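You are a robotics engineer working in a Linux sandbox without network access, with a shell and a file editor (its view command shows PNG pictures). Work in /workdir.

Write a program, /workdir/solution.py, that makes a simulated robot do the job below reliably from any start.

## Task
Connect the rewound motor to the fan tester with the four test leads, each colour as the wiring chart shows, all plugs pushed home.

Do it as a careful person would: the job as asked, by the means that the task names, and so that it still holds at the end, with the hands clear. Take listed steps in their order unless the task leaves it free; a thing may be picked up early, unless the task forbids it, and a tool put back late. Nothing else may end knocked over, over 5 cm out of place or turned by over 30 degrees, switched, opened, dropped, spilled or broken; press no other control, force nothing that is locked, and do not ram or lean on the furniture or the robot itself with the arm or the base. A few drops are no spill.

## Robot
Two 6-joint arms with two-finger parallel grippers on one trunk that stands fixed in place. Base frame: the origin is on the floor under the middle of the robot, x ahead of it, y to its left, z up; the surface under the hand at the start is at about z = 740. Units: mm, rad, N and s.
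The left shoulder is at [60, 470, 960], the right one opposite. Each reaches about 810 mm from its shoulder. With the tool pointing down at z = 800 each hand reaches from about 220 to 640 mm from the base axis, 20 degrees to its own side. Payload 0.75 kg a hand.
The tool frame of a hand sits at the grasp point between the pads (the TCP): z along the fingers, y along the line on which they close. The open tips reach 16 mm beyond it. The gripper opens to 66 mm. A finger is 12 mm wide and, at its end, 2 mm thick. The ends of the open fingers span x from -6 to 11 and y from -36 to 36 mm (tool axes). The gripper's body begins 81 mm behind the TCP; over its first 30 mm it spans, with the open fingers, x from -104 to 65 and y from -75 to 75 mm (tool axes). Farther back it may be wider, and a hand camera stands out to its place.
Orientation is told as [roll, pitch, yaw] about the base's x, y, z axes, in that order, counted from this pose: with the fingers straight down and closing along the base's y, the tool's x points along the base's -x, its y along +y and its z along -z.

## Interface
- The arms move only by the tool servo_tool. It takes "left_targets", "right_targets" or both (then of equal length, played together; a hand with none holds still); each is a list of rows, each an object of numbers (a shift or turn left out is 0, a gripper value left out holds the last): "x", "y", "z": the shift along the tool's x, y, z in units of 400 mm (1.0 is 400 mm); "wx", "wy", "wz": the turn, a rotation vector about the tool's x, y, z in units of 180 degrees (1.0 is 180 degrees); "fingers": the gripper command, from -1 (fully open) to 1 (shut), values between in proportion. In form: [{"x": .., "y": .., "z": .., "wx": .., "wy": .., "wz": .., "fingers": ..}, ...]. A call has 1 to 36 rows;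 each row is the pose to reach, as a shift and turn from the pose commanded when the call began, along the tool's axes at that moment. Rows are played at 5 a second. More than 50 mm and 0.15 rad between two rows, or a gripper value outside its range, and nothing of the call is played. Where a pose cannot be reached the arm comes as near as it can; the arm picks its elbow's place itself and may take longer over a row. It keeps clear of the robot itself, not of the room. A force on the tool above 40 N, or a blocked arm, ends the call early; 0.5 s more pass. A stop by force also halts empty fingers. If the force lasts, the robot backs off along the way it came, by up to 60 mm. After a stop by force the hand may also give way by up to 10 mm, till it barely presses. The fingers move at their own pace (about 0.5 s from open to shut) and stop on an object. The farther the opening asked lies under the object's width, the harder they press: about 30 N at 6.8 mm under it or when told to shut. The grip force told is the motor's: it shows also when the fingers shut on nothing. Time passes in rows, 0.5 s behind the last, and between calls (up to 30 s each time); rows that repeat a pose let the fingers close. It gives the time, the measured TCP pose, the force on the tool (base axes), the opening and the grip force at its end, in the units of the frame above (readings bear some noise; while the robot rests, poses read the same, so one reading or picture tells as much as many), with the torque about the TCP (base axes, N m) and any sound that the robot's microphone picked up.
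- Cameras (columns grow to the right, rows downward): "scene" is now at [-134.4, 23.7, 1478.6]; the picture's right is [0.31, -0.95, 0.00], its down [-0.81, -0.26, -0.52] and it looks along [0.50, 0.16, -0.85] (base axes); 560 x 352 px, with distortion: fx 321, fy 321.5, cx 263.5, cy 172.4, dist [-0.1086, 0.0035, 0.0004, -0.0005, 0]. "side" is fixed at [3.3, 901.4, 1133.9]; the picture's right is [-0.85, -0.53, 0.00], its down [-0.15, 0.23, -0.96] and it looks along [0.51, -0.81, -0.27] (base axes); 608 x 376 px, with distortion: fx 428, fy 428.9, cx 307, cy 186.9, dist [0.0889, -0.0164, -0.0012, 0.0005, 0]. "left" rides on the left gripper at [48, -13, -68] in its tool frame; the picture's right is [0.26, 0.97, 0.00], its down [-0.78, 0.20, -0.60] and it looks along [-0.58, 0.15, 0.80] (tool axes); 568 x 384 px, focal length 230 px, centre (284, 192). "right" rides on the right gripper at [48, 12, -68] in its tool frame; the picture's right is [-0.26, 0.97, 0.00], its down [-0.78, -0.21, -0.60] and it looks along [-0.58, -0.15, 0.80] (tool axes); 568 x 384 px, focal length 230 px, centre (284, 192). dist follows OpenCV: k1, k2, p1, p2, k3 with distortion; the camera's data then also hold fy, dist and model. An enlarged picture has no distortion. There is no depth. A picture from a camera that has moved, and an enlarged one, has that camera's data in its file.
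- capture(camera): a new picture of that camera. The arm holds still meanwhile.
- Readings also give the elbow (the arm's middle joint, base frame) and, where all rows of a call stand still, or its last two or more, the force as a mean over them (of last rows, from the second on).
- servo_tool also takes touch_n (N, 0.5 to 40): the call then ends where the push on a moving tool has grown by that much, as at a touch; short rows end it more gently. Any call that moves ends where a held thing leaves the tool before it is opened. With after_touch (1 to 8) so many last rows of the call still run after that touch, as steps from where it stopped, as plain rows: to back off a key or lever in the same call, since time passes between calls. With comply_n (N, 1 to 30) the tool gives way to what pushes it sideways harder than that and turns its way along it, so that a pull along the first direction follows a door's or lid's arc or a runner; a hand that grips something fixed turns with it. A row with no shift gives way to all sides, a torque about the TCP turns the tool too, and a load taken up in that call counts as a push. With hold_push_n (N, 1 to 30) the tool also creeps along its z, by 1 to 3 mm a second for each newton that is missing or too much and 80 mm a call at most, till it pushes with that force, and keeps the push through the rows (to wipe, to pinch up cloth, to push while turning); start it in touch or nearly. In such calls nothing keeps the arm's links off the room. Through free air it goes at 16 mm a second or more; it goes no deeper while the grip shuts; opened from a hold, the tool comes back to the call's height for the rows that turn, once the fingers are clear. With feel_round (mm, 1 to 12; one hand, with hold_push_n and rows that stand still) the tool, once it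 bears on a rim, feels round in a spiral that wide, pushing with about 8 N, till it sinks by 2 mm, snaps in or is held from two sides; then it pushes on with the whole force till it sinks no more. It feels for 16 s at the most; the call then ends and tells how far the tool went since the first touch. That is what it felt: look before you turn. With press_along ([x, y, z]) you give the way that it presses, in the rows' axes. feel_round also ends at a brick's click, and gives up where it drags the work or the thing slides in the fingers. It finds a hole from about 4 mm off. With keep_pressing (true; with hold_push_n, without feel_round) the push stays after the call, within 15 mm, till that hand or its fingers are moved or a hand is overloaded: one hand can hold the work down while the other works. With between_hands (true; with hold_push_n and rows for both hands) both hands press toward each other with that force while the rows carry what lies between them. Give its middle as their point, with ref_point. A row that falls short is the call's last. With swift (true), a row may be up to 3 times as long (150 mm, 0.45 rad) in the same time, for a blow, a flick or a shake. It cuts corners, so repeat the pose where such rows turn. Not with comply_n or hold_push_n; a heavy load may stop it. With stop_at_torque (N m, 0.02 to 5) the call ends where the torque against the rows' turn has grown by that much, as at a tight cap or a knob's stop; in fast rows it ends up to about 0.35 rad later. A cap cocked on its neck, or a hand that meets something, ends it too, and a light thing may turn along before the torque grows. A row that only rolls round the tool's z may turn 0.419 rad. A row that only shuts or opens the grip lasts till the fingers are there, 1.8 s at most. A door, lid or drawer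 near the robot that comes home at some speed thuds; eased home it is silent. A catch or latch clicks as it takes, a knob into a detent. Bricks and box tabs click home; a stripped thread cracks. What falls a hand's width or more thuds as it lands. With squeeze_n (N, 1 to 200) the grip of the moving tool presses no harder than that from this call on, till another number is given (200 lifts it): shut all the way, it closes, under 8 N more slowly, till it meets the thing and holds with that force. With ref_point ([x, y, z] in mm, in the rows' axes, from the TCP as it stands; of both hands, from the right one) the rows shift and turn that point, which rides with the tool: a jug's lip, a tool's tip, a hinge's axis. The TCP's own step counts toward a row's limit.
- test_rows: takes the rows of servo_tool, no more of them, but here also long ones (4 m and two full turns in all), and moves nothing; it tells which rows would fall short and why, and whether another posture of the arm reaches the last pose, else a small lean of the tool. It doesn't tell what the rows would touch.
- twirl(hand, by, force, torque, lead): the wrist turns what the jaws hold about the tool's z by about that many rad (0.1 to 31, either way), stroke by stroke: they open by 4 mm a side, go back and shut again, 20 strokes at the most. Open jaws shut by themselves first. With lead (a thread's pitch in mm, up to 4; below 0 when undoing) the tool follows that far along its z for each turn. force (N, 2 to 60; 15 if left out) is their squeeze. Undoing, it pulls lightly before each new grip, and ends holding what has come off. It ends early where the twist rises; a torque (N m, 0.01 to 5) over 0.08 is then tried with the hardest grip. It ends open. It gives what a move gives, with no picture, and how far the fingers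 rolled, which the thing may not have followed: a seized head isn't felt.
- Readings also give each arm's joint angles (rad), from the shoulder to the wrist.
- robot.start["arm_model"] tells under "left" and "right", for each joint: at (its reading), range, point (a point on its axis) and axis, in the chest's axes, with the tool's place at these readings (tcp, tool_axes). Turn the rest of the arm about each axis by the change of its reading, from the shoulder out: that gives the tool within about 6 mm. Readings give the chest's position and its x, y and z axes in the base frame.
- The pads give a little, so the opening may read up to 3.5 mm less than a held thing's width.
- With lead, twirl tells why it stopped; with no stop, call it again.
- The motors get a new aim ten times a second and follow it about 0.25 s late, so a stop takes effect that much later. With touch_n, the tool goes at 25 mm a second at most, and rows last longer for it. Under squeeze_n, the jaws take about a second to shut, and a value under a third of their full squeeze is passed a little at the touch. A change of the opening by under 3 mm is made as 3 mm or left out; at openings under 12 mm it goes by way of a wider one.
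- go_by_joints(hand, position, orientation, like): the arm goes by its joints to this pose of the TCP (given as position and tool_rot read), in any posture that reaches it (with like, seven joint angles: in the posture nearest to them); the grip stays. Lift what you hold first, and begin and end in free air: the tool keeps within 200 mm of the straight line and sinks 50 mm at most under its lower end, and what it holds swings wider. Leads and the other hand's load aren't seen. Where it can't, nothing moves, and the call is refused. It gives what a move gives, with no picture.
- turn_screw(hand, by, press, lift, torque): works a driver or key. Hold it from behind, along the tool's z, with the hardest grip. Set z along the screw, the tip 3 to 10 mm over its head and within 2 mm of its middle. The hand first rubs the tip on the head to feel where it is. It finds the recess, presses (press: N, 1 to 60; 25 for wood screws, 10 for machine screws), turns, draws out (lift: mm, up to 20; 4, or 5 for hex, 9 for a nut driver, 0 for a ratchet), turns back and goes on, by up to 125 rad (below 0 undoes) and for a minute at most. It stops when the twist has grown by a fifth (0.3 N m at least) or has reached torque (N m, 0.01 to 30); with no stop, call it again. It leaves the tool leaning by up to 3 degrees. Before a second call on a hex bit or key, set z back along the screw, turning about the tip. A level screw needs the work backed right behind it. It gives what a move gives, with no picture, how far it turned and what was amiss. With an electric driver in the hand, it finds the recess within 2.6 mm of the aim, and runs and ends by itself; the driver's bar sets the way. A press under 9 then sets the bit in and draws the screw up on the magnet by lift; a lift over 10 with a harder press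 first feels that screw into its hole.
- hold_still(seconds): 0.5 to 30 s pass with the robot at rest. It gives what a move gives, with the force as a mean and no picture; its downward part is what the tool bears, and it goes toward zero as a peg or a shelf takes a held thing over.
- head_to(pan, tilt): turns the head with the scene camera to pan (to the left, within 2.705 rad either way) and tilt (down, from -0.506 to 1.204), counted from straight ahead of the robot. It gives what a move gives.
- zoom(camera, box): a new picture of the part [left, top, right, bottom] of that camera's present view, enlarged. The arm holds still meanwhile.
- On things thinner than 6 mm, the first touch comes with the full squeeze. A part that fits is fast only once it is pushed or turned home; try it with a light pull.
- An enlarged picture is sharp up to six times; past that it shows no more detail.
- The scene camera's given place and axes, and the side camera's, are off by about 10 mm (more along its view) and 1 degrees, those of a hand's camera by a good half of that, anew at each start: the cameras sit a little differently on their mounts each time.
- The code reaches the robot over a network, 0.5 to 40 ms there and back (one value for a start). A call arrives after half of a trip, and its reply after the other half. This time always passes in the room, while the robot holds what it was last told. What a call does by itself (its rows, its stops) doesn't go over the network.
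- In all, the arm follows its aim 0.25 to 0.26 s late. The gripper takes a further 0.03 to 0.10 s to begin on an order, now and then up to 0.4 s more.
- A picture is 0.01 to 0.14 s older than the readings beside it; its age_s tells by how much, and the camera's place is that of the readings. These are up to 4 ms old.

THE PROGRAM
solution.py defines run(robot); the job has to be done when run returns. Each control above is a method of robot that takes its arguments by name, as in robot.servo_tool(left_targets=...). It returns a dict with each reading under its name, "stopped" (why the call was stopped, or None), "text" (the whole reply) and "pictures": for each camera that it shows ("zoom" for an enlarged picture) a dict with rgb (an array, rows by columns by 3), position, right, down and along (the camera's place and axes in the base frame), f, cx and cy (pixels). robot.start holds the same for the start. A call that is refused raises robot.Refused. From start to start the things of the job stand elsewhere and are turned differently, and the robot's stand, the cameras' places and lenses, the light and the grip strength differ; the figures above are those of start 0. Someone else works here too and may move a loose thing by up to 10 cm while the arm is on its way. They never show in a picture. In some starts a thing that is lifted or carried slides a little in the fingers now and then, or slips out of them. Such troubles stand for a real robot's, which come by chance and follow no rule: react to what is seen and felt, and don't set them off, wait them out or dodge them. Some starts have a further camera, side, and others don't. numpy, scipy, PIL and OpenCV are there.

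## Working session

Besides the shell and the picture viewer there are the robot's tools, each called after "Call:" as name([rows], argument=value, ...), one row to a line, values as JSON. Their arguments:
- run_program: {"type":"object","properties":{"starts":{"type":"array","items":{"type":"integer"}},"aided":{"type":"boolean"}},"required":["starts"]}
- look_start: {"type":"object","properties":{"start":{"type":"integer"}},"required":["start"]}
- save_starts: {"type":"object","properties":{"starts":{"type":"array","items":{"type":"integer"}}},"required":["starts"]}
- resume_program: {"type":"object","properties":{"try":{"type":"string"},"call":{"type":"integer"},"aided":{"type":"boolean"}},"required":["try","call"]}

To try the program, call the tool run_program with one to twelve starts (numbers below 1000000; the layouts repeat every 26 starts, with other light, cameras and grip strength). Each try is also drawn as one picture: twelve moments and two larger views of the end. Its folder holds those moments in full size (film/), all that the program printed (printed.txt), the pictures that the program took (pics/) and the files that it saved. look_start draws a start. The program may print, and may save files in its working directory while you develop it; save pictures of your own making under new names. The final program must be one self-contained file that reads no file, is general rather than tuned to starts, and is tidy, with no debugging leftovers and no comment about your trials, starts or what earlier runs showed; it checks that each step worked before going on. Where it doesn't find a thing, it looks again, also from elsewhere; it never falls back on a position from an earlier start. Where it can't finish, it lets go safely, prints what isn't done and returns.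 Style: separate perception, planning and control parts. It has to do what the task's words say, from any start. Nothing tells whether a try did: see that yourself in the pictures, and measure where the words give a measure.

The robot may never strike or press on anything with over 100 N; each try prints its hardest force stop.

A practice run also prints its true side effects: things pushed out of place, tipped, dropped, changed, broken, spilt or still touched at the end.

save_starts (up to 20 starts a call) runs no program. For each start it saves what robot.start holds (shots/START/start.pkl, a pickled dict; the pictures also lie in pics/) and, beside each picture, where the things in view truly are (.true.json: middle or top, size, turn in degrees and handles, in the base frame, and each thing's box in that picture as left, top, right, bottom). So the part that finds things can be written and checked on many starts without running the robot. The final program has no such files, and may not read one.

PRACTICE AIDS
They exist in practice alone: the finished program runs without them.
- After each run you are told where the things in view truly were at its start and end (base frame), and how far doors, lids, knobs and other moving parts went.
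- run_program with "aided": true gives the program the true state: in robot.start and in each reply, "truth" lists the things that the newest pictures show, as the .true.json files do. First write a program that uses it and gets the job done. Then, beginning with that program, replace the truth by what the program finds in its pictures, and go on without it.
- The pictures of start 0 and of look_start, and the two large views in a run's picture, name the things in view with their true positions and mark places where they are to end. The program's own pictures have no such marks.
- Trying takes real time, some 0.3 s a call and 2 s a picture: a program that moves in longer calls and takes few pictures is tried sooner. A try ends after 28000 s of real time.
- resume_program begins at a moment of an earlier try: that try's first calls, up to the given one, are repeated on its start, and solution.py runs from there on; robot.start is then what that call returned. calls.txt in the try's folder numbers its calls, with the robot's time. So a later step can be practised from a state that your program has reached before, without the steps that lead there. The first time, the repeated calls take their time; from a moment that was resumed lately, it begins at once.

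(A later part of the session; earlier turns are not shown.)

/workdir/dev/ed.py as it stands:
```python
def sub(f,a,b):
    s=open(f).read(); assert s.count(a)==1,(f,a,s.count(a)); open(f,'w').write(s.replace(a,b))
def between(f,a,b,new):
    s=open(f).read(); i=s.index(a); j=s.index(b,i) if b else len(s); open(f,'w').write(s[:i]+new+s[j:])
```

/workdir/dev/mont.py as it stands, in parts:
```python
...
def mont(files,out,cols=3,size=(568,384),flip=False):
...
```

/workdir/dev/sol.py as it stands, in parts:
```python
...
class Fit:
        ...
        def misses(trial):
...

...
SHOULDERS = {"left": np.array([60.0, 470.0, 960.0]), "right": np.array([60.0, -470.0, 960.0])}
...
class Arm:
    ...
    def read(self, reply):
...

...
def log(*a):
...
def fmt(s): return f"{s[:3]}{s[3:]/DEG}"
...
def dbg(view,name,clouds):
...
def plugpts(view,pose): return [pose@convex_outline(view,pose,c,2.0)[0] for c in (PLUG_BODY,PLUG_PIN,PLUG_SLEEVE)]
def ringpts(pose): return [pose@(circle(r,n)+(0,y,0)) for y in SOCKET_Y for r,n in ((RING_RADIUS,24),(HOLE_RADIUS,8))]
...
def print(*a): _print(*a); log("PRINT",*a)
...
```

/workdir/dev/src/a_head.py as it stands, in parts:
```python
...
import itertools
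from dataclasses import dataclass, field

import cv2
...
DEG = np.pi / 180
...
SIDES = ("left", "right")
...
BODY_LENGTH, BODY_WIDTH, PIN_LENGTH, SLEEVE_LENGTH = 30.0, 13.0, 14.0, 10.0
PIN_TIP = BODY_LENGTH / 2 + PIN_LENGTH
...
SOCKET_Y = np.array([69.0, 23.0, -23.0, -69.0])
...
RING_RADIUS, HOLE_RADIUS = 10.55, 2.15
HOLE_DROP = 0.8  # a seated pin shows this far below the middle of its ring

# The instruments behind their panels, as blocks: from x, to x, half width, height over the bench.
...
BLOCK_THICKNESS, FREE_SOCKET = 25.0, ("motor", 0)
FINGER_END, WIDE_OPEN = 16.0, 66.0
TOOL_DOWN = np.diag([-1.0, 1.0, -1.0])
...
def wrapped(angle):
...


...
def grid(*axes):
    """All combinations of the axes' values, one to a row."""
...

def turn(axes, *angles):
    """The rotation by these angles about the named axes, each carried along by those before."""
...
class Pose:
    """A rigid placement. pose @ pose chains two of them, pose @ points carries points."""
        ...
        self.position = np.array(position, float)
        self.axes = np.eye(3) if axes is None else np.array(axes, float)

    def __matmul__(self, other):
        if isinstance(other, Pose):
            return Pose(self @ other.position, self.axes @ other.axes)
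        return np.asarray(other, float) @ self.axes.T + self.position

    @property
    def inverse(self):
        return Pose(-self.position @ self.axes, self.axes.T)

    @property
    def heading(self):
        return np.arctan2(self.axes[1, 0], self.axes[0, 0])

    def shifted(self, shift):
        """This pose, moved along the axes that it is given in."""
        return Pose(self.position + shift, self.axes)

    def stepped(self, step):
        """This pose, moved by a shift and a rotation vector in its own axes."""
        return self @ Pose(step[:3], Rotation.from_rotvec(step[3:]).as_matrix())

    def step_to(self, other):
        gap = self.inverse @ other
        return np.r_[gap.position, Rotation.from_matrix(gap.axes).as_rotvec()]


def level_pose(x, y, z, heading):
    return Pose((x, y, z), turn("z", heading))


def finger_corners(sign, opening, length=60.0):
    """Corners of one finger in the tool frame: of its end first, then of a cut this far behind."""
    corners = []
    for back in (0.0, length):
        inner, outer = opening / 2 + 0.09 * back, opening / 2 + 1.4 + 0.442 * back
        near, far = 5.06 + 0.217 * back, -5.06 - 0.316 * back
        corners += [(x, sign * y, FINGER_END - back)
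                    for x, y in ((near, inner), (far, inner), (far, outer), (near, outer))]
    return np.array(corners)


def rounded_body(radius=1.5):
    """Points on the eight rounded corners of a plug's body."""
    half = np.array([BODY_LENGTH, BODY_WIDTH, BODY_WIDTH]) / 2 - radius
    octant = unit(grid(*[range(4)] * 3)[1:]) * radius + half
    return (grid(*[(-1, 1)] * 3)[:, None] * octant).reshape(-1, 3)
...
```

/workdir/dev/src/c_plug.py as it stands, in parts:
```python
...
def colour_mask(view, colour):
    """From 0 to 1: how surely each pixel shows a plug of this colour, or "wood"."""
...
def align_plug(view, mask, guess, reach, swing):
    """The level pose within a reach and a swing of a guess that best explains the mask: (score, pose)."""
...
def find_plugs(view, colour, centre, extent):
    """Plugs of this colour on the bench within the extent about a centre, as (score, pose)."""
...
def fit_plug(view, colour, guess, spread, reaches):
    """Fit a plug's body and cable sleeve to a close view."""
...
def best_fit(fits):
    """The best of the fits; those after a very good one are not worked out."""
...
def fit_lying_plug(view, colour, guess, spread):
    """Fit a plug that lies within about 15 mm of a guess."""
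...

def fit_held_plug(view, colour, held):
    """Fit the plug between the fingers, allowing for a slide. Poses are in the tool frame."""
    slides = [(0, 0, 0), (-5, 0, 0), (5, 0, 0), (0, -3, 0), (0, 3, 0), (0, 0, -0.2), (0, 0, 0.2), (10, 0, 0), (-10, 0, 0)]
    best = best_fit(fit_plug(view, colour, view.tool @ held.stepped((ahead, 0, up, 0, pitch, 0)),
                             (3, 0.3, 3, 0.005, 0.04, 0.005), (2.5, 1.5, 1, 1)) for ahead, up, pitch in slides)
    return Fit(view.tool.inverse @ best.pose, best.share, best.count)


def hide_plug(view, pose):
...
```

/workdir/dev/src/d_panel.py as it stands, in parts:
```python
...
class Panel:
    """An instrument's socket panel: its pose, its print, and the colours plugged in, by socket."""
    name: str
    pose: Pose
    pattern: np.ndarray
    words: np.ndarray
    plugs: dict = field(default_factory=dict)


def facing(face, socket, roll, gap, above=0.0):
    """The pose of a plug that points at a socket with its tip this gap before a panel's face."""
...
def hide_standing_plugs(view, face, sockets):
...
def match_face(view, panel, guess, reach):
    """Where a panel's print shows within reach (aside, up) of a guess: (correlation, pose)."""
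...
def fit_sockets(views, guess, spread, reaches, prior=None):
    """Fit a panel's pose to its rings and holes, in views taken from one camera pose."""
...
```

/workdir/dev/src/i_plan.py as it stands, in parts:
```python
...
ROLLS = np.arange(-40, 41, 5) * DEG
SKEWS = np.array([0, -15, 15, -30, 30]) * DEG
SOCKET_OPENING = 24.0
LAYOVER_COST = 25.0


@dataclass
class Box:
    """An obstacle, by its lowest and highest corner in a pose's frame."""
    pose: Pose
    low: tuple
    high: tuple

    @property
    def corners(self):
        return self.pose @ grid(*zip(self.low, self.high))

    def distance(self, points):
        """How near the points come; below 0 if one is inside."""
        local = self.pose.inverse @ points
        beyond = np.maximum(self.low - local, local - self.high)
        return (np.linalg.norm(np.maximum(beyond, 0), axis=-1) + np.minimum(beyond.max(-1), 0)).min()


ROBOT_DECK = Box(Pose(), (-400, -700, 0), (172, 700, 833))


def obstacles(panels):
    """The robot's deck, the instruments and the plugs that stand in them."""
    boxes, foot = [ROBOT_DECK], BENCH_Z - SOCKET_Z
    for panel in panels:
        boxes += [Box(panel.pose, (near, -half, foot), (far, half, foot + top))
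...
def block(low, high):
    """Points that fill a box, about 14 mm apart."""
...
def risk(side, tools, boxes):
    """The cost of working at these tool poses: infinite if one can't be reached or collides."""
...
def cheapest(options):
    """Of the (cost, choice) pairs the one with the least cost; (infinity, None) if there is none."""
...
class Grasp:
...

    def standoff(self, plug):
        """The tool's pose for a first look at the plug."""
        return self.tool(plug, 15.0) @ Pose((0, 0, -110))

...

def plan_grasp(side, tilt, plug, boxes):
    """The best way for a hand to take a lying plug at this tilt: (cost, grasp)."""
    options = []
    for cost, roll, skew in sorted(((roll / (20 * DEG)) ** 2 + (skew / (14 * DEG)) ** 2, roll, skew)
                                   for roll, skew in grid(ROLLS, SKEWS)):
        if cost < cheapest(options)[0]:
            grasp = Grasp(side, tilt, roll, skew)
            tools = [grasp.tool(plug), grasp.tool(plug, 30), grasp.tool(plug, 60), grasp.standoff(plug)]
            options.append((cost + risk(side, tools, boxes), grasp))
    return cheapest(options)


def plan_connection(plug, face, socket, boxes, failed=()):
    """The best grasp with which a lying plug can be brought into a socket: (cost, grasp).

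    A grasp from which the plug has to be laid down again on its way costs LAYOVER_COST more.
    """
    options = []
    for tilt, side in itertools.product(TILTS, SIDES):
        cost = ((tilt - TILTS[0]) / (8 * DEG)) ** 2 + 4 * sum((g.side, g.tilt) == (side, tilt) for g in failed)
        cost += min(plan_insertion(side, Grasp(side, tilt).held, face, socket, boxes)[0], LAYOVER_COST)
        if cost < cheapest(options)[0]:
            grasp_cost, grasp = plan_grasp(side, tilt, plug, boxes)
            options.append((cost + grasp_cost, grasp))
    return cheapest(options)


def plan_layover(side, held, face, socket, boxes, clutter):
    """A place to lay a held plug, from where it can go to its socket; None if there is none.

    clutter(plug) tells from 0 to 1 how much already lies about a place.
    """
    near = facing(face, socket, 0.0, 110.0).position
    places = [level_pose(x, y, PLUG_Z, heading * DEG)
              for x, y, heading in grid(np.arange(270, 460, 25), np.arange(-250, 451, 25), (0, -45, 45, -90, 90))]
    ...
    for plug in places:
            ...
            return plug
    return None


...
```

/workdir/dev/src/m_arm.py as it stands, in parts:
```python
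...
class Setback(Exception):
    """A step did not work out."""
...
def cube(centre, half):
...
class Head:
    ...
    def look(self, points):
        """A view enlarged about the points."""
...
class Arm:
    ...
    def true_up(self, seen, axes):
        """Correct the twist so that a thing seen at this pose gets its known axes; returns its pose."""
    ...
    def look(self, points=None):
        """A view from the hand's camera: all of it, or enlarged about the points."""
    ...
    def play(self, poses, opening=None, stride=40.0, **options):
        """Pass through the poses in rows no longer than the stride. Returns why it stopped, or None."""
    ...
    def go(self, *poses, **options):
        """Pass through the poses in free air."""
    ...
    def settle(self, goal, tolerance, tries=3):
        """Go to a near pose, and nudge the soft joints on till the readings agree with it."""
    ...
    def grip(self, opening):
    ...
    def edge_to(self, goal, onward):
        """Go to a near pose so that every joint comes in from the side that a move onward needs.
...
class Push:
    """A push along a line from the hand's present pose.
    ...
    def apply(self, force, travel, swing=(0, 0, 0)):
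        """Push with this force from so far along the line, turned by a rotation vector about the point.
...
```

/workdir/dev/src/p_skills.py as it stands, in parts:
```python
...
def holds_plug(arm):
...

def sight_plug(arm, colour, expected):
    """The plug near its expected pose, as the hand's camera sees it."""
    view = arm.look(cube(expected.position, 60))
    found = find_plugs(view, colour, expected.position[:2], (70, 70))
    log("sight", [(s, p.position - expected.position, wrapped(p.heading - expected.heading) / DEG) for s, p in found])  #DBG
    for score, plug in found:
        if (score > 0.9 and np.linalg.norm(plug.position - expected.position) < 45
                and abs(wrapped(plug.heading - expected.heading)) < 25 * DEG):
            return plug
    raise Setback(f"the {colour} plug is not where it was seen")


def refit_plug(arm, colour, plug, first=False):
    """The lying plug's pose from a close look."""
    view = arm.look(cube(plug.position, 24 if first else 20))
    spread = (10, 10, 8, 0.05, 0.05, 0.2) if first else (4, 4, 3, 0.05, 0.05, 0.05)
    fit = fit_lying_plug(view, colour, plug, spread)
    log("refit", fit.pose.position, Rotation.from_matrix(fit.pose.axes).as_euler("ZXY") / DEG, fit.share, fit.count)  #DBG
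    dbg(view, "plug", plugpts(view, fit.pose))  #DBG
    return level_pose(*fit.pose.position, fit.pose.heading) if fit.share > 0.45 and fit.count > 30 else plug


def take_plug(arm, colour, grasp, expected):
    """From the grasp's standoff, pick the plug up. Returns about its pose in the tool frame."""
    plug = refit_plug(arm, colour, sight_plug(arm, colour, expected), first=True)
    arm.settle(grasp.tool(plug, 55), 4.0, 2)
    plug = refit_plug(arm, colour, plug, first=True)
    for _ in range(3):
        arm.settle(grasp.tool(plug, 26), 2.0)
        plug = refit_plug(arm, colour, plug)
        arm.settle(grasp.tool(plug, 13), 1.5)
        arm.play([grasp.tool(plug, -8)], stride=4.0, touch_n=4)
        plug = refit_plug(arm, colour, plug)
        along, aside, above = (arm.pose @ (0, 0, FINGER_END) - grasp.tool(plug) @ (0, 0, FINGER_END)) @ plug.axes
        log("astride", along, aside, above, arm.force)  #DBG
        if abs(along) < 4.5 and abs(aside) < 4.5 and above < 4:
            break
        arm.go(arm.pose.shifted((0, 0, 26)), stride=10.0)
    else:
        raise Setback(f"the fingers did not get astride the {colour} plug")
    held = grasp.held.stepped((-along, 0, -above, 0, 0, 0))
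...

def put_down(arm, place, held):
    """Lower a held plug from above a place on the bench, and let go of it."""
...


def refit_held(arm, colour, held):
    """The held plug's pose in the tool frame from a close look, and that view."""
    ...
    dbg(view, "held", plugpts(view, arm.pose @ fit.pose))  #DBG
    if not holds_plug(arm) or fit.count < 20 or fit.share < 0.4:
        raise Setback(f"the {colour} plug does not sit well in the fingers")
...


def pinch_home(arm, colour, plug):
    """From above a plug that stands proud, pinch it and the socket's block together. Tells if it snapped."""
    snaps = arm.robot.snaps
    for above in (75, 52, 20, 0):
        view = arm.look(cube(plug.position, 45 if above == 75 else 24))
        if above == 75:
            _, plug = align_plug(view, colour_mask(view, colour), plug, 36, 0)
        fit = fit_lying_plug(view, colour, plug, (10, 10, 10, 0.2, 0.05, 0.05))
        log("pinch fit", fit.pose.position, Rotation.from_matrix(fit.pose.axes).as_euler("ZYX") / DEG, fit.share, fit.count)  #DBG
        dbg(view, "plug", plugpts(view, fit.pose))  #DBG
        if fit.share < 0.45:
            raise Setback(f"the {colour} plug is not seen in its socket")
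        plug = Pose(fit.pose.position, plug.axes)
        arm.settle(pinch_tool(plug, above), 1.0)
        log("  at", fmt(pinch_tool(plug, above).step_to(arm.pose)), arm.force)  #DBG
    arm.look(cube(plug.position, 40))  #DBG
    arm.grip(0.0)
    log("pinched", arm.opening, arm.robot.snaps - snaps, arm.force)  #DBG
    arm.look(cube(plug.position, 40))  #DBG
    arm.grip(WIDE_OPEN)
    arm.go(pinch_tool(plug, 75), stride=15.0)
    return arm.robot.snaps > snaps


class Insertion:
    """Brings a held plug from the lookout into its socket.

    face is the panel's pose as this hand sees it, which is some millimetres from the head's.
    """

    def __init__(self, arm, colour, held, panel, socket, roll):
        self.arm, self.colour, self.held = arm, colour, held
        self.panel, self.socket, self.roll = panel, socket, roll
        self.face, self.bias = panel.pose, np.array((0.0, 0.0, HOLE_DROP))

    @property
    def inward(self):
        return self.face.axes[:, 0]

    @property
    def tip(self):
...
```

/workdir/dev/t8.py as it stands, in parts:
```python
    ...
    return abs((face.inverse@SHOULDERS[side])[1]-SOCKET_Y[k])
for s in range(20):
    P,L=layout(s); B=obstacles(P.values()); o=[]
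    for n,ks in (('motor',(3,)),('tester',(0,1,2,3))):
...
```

```bash
cd /workdir/dev; sed -i 's/^    P,L=layout(s); B=obstacles(P.values()); o=\[\]/    P,L=layout(s); B=obstacles(P.values()); o=[]\n    if len(P)<2: continue/; s/for s in range(20)/for s in range(4,20)/' t8.py; python3 t8.py
```

```text
 5 m3:l382/2 r554/3      t0:l498/4 r439/2      t1:l544/12 r393/2     t2:r347/2             t3:r301/2             pinch 0.0 0.0
 7 m3:l421/2 r519/2      t0:l414/3 r502/2      t1:l460/4 r456/2      t2:l506/6 r410/2      t3:l552/15 r364/2     pinch 0.0 0.0
 8 m3:l419/2             t0:l313/2 r599/5      t1:l359/2 r553/3      t2:l405/3 r507/2      t3:l451/5 r461/2      pinch 0.0 0.0
 9 m3:l406/2 r534/3      t0:l500/3 r439/2      t1:l546/5 r393/2      t2:l592/11 r347/2     t3:r301/2             pinch 0.0 0.0
10 m3:l396/2             t0:l448/2 r490/5      t1:l494/3 r444/3      t2:l540/5 r398/2      t3:l586/10 r352/2     pinch 0.0 0.0
11 m3:l283/2             t0:l410/2 r529/5      t1:l456/3 r483/3      t2:l502/5 r437/2      t3:l548/9 r391/2      pinch 0.0 0.0
12 m3:l497/3             t0:l496/3 r443/2      t1:l542/4 r397/2      t2:l588/8 r351/2      t3:r305/2             pinch 0.0 0.0
13 m3:l342/2             t0:l425/3 r510/3      t1:l471/5 r464/2      t2:l517/8 r418/2      t3:r372/2             pinch 0.0 0.0
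14 m3:l318/2             t0:l481/2 r449/3      t1:l527/3 r403/3      t2:l573/5 r357/2      t3:l619/13 r311/2     pinch 0.0 0.0
15 m3:l308/2 r627/10     t0:l400/2 r531/3      t1:l446/3 r485/2      t2:l492/5 r439/2      t3:l538/10 r393/2     pinch 0.0 0.0
16 m3:l310/2             t0:l389/2 r549/6      t1:l435/3 r503/3      t2:l481/4 r457/2      t3:l527/8 r411/2      pinch 0.0 0.0
18 m3:l438/2             t0:l499/3 r440/3      t1:l545/5 r394/2      t2:l591/13 r348/2     t3:r302/2             pinch 0.0 0.0
19 m3:l413/3             t0:l431/2 r504/11     t1:l477/3 r458/6      t2:l523/5 r412/4      t3:l569/9 r366/3      pinch 0.0 0.0
```

```bash
cd /workdir/dev; python3 - <<'EOF'
import re,glob
for d in sorted(glob.glob('/workdir/runs/024*')):
    L=open(d+'/log.txt').read().splitlines(); o=[]
    for i,l in enumerate(L):
        if l.startswith('width'):
            n=[float(x) for x in re.findall(r'-?\d+\.?\d*',L[i+1])] if L[i+1].startswith('held') else None
            if n: o.append(f'w{l.split()[1]} x{n[6]} z{n[8]} p{n[10]}')
    print(d[-6:],' | '.join(o))
    print([l.split()[1]+'/'+l.split()[-2]+'/'+l.split()[-1] for l in L if l.startswith('lookout')])
    print([l.split()[-2]+'/'+l.split()[-1] for l in L if l.startswith('measure') and float(l.split()[-2])<0.7])
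EOF
python3 -c "
from mont import *
import glob
mont(['/workdir/runs/024_start1/d203_high.jpg']+sorted(glob.glob('/workdir/runs/024_start1/d*_wide.jpg'))[-1:],'v/m.png',2,(568,384))"
```

```text
start0 w12.00 x-3.7 z0.1 p-0.9 | w12.00 x-1.1 z-4.9 p4.9 | w12.00 x-2.7 z0.5 p4.9 | w12.00 x-2.0 z-0.3 p3.6 | w12.00 x-1.1 z0.6 p0.4 | w12.00 x0.1 z-0.2 p0.2 | w12.00 x1.1 z0.3 p-0.6 | w12.00 x0.6 z-2.8 p4.1
['0.79/0.89/235', '0.94/0.84/228', '0.91/0.87/178', '0.92/0.95/194', '0.93/0.98/199', '0.92/0.97/199', '0.91/0.95/185', '0.91/0.97/205']
['0.29/38', '0.41/54', '0.57/89', '0.66/115', '0.07/8', '0.06/7', '0.09/10', '0.10/12', '0.07/8', '0.07/9', '0.06/9', '0.18/24']
start1 w11.90 x0.3 z-1.0 p6.7 | w11.90 x-0.8 z-0.5 p0.9 | w11.90 x-0.2 z-0.2 p1.0 | w11.90 x-0.4 z-0.6 p5.7 | w11.90 x-1.7 z0.4 p-0.6 | w11.90 x-4.9 z-1.8 p7.5 | w11.90 x1.8 z-0.3 p21.7 | w11.90 x0.5 z1.0 p-0.1 | w11.90 x-2.3 z-0.5 p4.7
['0.95/0.94/257', '0.96/0.99/201', '0.92/1.00/143', '0.78/0.95/211', '0.74/0.95/109', '0.93/0.97/118', '0.76/0.68/100', '0.86/0.87/33', '0.90/0.27/18']
['0.00/0', '0.55/31', '0.60/46', '0.60/30']
start3 w12.30 x-2.0 z-5.9 p9.8 | w12.00 x-3.7 z-1.1 p4.2 | w11.80 x0.5 z-0.4 p2.4 | w12.00 x2.4 z-1.3 p5.8 | w11.80 x1.0 z-6.9 p1.7 | w11.80 x-1.0 z-0.1 p1.2 | w12.00 x-1.9 z-1.5 p5.3 | w12.00 x-3.4 z-0.8 p0.4
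['0.79/0.98/196', '0.95/0.96/236', '0.87/0.97/265', '0.85/0.95/154', '0.91/0.99/200', '0.91/0.92/143', '0.97/0.97/85', '0.91/0.90/69']
['0.65/35']
```

View /workdir/dev/v/m.png

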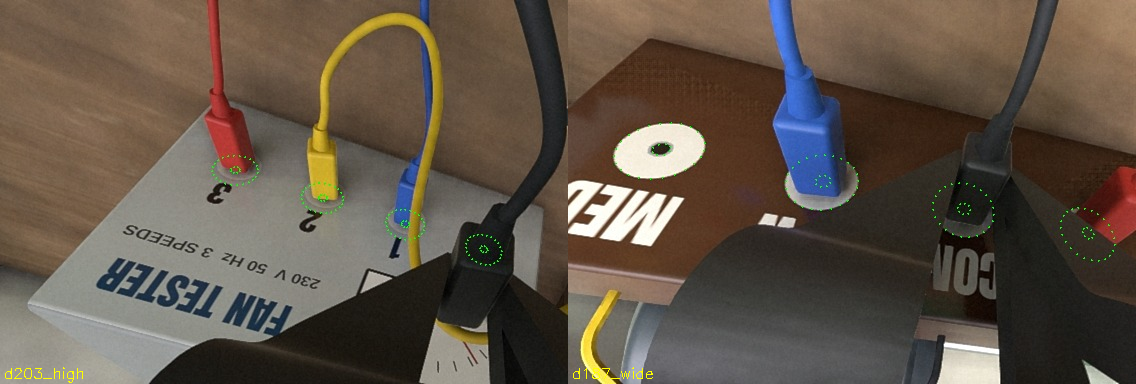

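```bash
cd /workdir/dev; rm -rf src_032; cp -r src src_032; python3 - <<'EOF'
from ed import *
H='src/a_head.py'; C='src/c_plug.py'; D='src/d_panel.py'; I='src/i_plan.py'; M='src/m_arm.py'; P='src/p_skills.py'; T='src/t_job.py'
sub(H,"HOLE_DROP = 0.8  # a seated pin shows this far below the middle of its ring\n",
      "SIGHT_BIAS = (-1.6, 0.0, 1.3)  # where a held pin truly is, from where the hand's camera puts it\n")
sub(H,"from dataclasses import dataclass, field\n","from dataclasses import dataclass, field, replace\n")
# panels
sub(D,'''    """An instrument's socket panel: its pose, its print, and the colours plugged in, by socket."""''',
'''    """An instrument's socket panel: its pose, its print, and the colours plugged in, by socket.

    proud holds the sockets whose plugs have not snapped home yet.
    """''')
sub(D,"    plugs: dict = field(default_factory=dict)\n","    plugs: dict = field(default_factory=dict)\n    proud: set = field(default_factory=set)\n")
# planning
sub(I,"LAYOVER_COST = 25.0\n","LAYOVER_COST = 25.0\nCORD_HANDLE = 36.0\n")
between(I,'@dataclass\nclass Grasp:','    def standoff(self','''@dataclass
class Grasp:
    """How a hand takes a lying plug: leaning back over the cable (tilt), aside (roll), and askew.

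    The fingertips come down this far back from the body's middle. A grasp that is towing serves
    only to draw the plug out of a tight place.
    """
    side: str
    tilt: float
    roll: float = 0.0
    skew: float = 0.0
    back: float = 0.0
    towing: bool = False

    @property
    def opening(self):
        return 23.0 + 16 * abs(np.sin(self.skew)) + 10 * abs(np.sin(self.roll))

    def tool(self, plug, above=0.0):
        """The tool's pose with the open fingers astride the plug, or this far above that."""
        tips = (-1.0 - self.back, 0, above - 3.0 + self.opening / 2 * abs(np.sin(self.roll)))
        lean = turn("zxy", self.skew, self.roll, -self.tilt) @ TOOL_DOWN
        return plug @ Pose(tips, lean) @ Pose((0, 0, -FINGER_END))

''')
between(I,'    @property\n    def held(self)','def plan_connection','''    @property
    def held(self):
        """The plug's pose in the tool frame once the fingers have closed and squared it up."""
        return replace(self, roll=0.0, skew=np.pi * round(self.skew / np.pi)).tool(Pose()).inverse


def lookout(side, face, socket, roll):
    """The pose of a held plug from which the hand's camera sees past it to the row of sockets."""
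    return facing(face, socket, roll, 40.0, 95.0).shifted(face.axes[:, 1] * (22 if side == "left" else -22))


def pinch_tool(plug, above, ahead=0.0):
    """The tool's pose with one fingertip behind a standing plug and the other behind the socket's block.

    The hand comes from the upper left, where a corner of the plug's body stands out beside its sleeve.
    """
    middle = Pose(((BLOCK_THICKNESS + 4) / 2 + ahead, 0, 0), turn("xz", -45 * DEG, -90 * DEG) @ TOOL_DOWN)
    return plug @ middle @ Pose((0, 0, -FINGER_END - 4.5 - above))


def plan_insertion(side, held, face, socket, boxes):
    """The best roll about the pin for bringing a plug so held into a socket: (cost, roll).

    The farther the line of the push passes from the shoulder, the less hard the arm can push.
    """
    lever = abs((face.inverse @ SHOULDERS[side])[1] - SOCKET_Y[socket])
    options = []
    for roll in sorted(ROLLS, key=abs):
        cost = (roll / (30 * DEG)) ** 2 + (max(lever - 400, 0) / 55) ** 2
        if cost < cheapest(options)[0]:
            plugs = [facing(face, socket, roll, gap) for gap in (-PIN_LENGTH - 2, 15)]
            plugs.append(lookout(side, face, socket, roll))
            options.append((cost + risk(side, [plug @ held.inverse for plug in plugs], boxes), roll))
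    return cheapest(options)


def plan_grasp(plain, plug, boxes):
    """The best way to take a lying plug by rolling and skewing a plain grasp: (cost, grasp)."""
    options = []
    for cost, roll, skew in sorted(((roll / (20 * DEG)) ** 2 + (skew / (14 * DEG)) ** 2, roll, skew)
                                   for roll, skew in grid(ROLLS, SKEWS)):
        if cost < cheapest(options)[0]:
            grasp = replace(plain, roll=roll, skew=plain.skew + skew)
            tools = [grasp.tool(plug), grasp.tool(plug, 30), grasp.tool(plug, 60), grasp.standoff(plug)]
            options.append((cost + risk(grasp.side, tools, boxes), grasp))
    return cheapest(options)


''')
sub(I,"plan_grasp(side, tilt, plug, boxes)\n            options","plan_grasp(Grasp(side, tilt), plug, boxes)\n            options")
sub(I,'def plan_layover(','''def plan_tow(plug, boxes, failed=()):
    """The best grasp, of the body or the cord and from either end, for towing a plug: (cost, grasp)."""
    options = []
    for back, tilt, skew, side in itertools.product((0, CORD_HANDLE), np.array([15, 35, 0]) * DEG, (0, np.pi), SIDES):
        cost = back / 20 + 4 * sum((g.side, g.tilt, g.back) == (side, tilt, back) for g in failed)
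        if cost < cheapest(options)[0]:
            grasp_cost, grasp = plan_grasp(Grasp(side, tilt, 0.0, skew, back, True), plug, boxes)
            options.append((cost + grasp_cost, grasp))
    return cheapest(options)


def plan_layover(''')
# plug perception
sub(C,'def fit_held_plug(','''def lies_reversed(view, colour, plug):
    """Whether a fitted plug's outline fits clearly better with its sleeve at the other end."""
    forward, backward = (fit_plug(view, colour, pose, (2, 2, 2, 0.02, 0.02, 0.02), (1, 1))
                         for pose in (plug, plug @ Pose(axes=turn("z", np.pi))))
    log("direction", forward.count, forward.share, backward.count, backward.share)  #DBG
    return backward.share > forward.share + 0.08 and backward.count > 1.1 * forward.count


def fit_held_plug(''')
# skills
between(P,'def sight_plug','def put_down','''def sight_plug(arm, colour, expected):
    """The plug near its expected pose, as the hand's camera sees it."""
    view = arm.look(cube(expected.position, 70))
    found = find_plugs(view, colour, expected.position[:2], (85, 85))
    log("sight", [(s, p.position - expected.position, wrapped(p.heading - expected.heading) / DEG) for s, p in found])  #DBG
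    for _, plug in found:
        askew = wrapped(2 * (plug.heading - expected.heading)) / 2
        if np.linalg.norm(plug.position - expected.position) < 70 and abs(askew) < 25 * DEG:
            guess = level_pose(*plug.position, expected.heading + askew)
            plug = refit_plug(arm, colour, guess, first=True)
            if plug is not guess:
                return plug
    raise Setback(f"the {colour} plug is not where it was seen")


def refit_plug(arm, colour, plug, first=False):
    """The lying plug's pose from a close look; the given pose if the look tells nothing."""
    view = arm.look(cube(plug.position, 24 if first else 20))
    spread = (10, 10, 8, 0.05, 0.05, 0.2) if first else (4, 4, 3, 0.05, 0.05, 0.05)
    fit = fit_lying_plug(view, colour, plug, spread)
    log("refit", fit.pose.position, Rotation.from_matrix(fit.pose.axes).as_euler("ZXY") / DEG, fit.share, fit.count)  #DBG
    dbg(view, "plug", plugpts(view, fit.pose))  #DBG
    if fit.share < 0.45 or fit.count < 30:
        return plug
    if first and lies_reversed(view, colour, fit.pose):
        raise Setback(f"the {colour} plug lies the other way round")
    return level_pose(*fit.pose.position, fit.pose.heading)


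def take_plug(arm, colour, grasp, expected):
    """From the grasp's standoff, pick the plug up. Returns about its pose in the tool frame.

    Where the fingers land on something, such as another lead, they try a little farther along.
    """
    plug = sight_plug(arm, colour, expected)
    arm.settle(grasp.tool(plug, 55), 4.0, 2)
    plug = refit_plug(arm, colour, plug, first=True)
    for shift, touch in ((0, 4), (7, 6), (-6, 6), (0, 10)):
        trial = replace(grasp, back=grasp.back + shift)
        arm.settle(trial.tool(plug, 26), 2.0)
        plug = refit_plug(arm, colour, plug)
        arm.settle(trial.tool(plug, 13), 1.5)
        arm.play([trial.tool(plug, -8)], stride=4.0, touch_n=touch)
        plug = refit_plug(arm, colour, plug)
        along, aside, above = (arm.pose @ (0, 0, FINGER_END) - trial.tool(plug) @ (0, 0, FINGER_END)) @ plug.axes
        log("astride", along, aside, above, arm.force)  #DBG
        if abs(along) < 4.5 and abs(aside) < 4.5 and above < 4:
            break
        arm.go(arm.pose.shifted((0, 0, 26)), stride=10.0)
    else:
        raise Setback(f"the fingers did not get astride the {colour} plug")
    sink = 1.0 + (grasp.opening - BODY_WIDTH) / 2 * abs(np.sin(grasp.roll))
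    arm.play([arm.pose.shifted((0, 0, -sink * part)) for part in (0.5, 1, 1, 1)], 0.0)
    log("width", arm.opening, arm.force)  #DBG
    if not (arm.opening > 1.0 if grasp.towing else holds_plug(arm)):
        arm.grip(grasp.opening)
        raise Setback(f"the fingers did not close on the {colour} plug alone")
    arm.go(arm.pose.shifted((0, 0, 25)), arm.pose.shifted((0, 0, 70) - 25 * plug.axes[:, 0]), stride=15.0)
    return trial.held @ Pose((-along, 0, -above))


''')
sub(P,"fit.count < 20 or fit.share < 0.4:","fit.count < 20 or fit.share < 0.5:")
between(P,'def pinch_home',None,'''def pinch_home(arm, colour, plug):
    """From above a plug that stands proud, pinch it and the socket's block together. Tells if it snapped.

    One finger goes down well behind the block, and then the other close behind the plug.
    """
    snaps = arm.robot.snaps
    _, plug = align_plug(*(lambda view: (view, colour_mask(view, colour)))(arm.look(cube(plug.position, 50))), plug, 39, 0)
    for stations in (((70, 9),), ((45, 9), (19, 9)), ((19, -1),), ((0, -1),)):
        view = arm.look(cube(plug.position, 26))
        fit = fit_lying_plug(view, colour, plug, (10, 10, 10, 0.2, 0.05, 0.05))
        log("pinch fit", fit.pose.position, Rotation.from_matrix(fit.pose.axes).as_euler("ZYX") / DEG, fit.share, fit.count)  #DBG
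        dbg(view, "plug", plugpts(view, fit.pose))  #DBG
        if fit.share < 0.45:
            raise Setback(f"the {colour} plug is not seen in its socket")
        plug = Pose(fit.pose.position, plug.axes)
        for above, ahead in stations:
            arm.settle(pinch_tool(plug, above, ahead), 1.5, 2)
            log("  at", fmt(pinch_tool(plug, above, ahead).step_to(arm.pose)), arm.force)  #DBG
    arm.look(cube(plug.position, 40))  #DBG
    arm.grip(0.0)
    log("PINCH", arm.opening, arm.robot.snaps - snaps, arm.force)  #DBG
    arm.look(cube(plug.position, 40))  #DBG
    arm.grip(WIDE_OPEN)
    arm.go(pinch_tool(plug, 19, 2), pinch_tool(plug, 35, 8), pinch_tool(plug, 80, 8), stride=15.0)
    return arm.robot.snaps > snaps


class Insertion:
    """Brings a held plug from the lookout into its socket.

    face is the panel's pose as this hand sees it, which is some millimetres from the head's.
    """

    def __init__(self, arm, colour, held, panel, socket, roll):
        self.arm, self.colour, self.held = arm, colour, held
        self.panel, self.socket, self.roll = panel, socket, roll
        self.face, self.bias = panel.pose, np.array(SIGHT_BIAS)

    @property
    def inward(self):
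        return self.face.axes[:, 0]

    @property
    def tip(self):
        """The pin's tip from the middle of the hole's mouth, in the panel's axes."""
        seen = self.face.inverse @ self.arm.pose @ self.held @ (PIN_TIP, 0, 0)
        return seen + self.bias - (0, SOCKET_Y[self.socket], 0)

    def tool_at(self, gap):
        return facing(self.face @ Pose(-self.bias), self.socket, self.roll, gap) @ self.held.inverse

    def run(self):
        """Put the plug in and let go of it; the panel notes it, and whether it still stands proud."""
        self.sight_panel()
        self.arm.settle(self.tool_at(15), 4.0, 2)
        self.measure()
        for _ in range(7):
            if self.line_up():
                push = Push(self.arm, self.inward, self.arm.pose @ self.held @ (PIN_TIP, 0, 0))
                if self.enter(push):
                    break
                self.back_off(push)
        else:
            raise Setback(f"the {self.colour} plug's pin did not find its hole")
        self.panel.plugs[self.socket] = self.colour
        self.panel.proud.add(self.socket)
        for attempt in range(1 if (self.panel.name, self.socket) == FREE_SOCKET else 3):
            if self.press(push, rocking=attempt > 0):
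                self.panel.proud.discard(self.socket)
                break
            self.measure()
            push = Push(self.arm, self.inward, self.arm.pose @ self.held @ (PIN_TIP - self.tip[0], 0, 0))
        self.arm.grip(SOCKET_OPENING)

    def sight_panel(self):
        view = self.arm.look(self.face @ grid((0,), (-125, 125), (-40, 55)))
        hide_plug(view, self.arm.pose @ self.held)
        likeness, face = match_face(view, self.panel, self.face, (100, 36))
        hide_standing_plugs(view, face, self.panel.plugs)
        fit = fit_sockets([view], face, (20, 20, 20, 0.1, 0.1, 0.1), (3, 2, 1, 1), self.face)
        dbg(view, "high", ringpts(fit.pose))  #DBG
        log("lookout", likeness, fmt(self.face.step_to(fit.pose)), fit.share, fit.count)  #DBG
        if likeness > 0.5 and fit.share > 0.4:
            face = fit.pose
        elif likeness < 0.7:
            raise Setback(f"the {self.panel.name}'s sockets are not where they were seen")
        self.face = self.arm.true_up(face, self.face.axes)
        log("twist", fmt(Pose().step_to(self.arm.twist)))  #DBG

    def measure(self):
        """Look at the plug and the sockets anew."""
        wide = self.arm.look(self.face @ grid((0,), (-85, 85), (-15, 15)))
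        self.held, close = refit_held(self.arm, self.colour, self.held)
        for view in (wide, close):
            hide_plug(view, self.arm.pose @ self.held)
            hide_standing_plugs(view, self.face, self.panel.plugs.keys() - {self.socket})
        fit = best_fit(fit_sockets([close, wide], self.face @ Pose(shift), (4, 4, 4, 0.015, 0.015, 0.015), (6, 4, 2, 1, 1))
                       for shift in ((0, 0, 0), (7, 0, 0), (0, 7, 0), (0, -7, 0), (-7, 0, 0), (14, 0, 0)))
        dbg(close, "near", ringpts(fit.pose) + plugpts(close, self.arm.pose @ self.held)); dbg(wide, "wide", ringpts(fit.pose))  #DBG
        log("measure", fmt(self.face.step_to(fit.pose)), fit.share, fit.count)  #DBG
        if fit.share < 0.35:
            raise Setback(f"the {self.panel.name}'s sockets are out of sight")
        self.face = fit.pose
        log("  tip", self.tip)  #DBG

    def line_up(self):
        """Bring the pin just before the hole. Tells if it is seen there."""
        for _ in range(4):
            self.arm.edge_to(self.tool_at(5), self.inward)
            log("  edge", self.tip, self.tool_at(5).step_to(self.arm.pose)[3:] / DEG)  #DBG
            if np.linalg.norm(self.tip[1:]) < 0.6:
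                break
        self.measure()
        return np.linalg.norm(self.tip[1:]) < 1.0

    def enter(self, push):
        """Ease the pin in, with little force if it misses. Tells if it went in."""
        gap = -self.tip[0]
        for depth in (-1.0, 1.5, 3.5, 5.5, 7.0):
            stopped = push.apply(0.6 * max(depth, 0), gap + depth)
            log("  enter", depth, self.tip, self.arm.force @ self.face.axes)  #DBG
            if stopped or (depth > 2 and self.tip[0] < depth - 2.8):
                break
        log("entered?", self.tip, self.arm.force @ self.face.axes)  #DBG
        return self.tip[0] > 3.0

    def back_off(self, push):
        """Draw back from a miss. A pin that stands on the face shows how deep the camera misjudges it."""
        try:
            self.measure()
            if abs(self.tip[0]) < 3:
                sight = (self.arm.pose @ self.held @ (PIN_TIP, 0, 0) - self.arm.pose @ self.arm.mount.position) @ self.face.axes
                self.bias -= 0.5 * sight * (self.tip[0] - 0.5) / sight[0]
            log("MISSED, bias", self.bias, self.tip)  #DBG
        finally:
            push.apply(0, push.travel)
            self.arm.edge_to(self.tool_at(8), -self.inward)
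        self.measure()

    def press(self, push, rocking):
        """Push harder by steps, and let the arm go slack again. Tells if the plug snapped home.

        The push is level, as a side load jams the pin, and ends if the instrument begins to slide.
        """
        robot = self.arm.robot
        snaps, home = robot.snaps, push.travel + PIN_LENGTH - self.tip[0]
        for step, force in enumerate(np.arange(5, 29, 1.5)):
            swing = (0, 0, (-1) ** step * 1.5 * DEG * (rocking and force > 9))
            stopped = push.apply(force, min(push.travel, home), swing)
            log("  press", force, self.tip, self.arm.force @ self.face.axes)  #DBG
            if stopped or robot.snaps > snaps or push.travel > home + 2.5:
                break
        log("PUSH", self.panel.name, self.socket, self.arm.side, "snap", robot.snaps - snaps, "F", force, "lever", abs((self.face.inverse @ SHOULDERS[self.arm.side])[1] - SOCKET_Y[self.socket]), "tip", self.tip)  #DBG
        if not stopped:
            push.apply(0, push.travel - 1)
        log("  slack", self.tip, self.arm.force @ self.face.axes)  #DBG
        return robot.snaps > snaps
''')
sub(P,'''    _, plug = align_plug(*(lambda view: (view, colour_mask(view, colour)))(arm.look(cube(plug.position, 50))), plug, 39, 0)
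''','''    view = arm.look(cube(plug.position, 50))
    _, plug = align_plug(view, colour_mask(view, colour), plug, 39, 0)
''')
EOF
grep -n "HOLE_DROP\|lookout(" src/*.py
```

```text
src/i_plan.py:130:def lookout(side, face, socket, roll):
src/i_plan.py:155:            plugs.append(lookout(side, face, socket, roll))
src/t_job.py:235:            self.travel(arm, lookout(task.panel.pose, task.socket, roll) @ held.inverse, stride=25.0)
```

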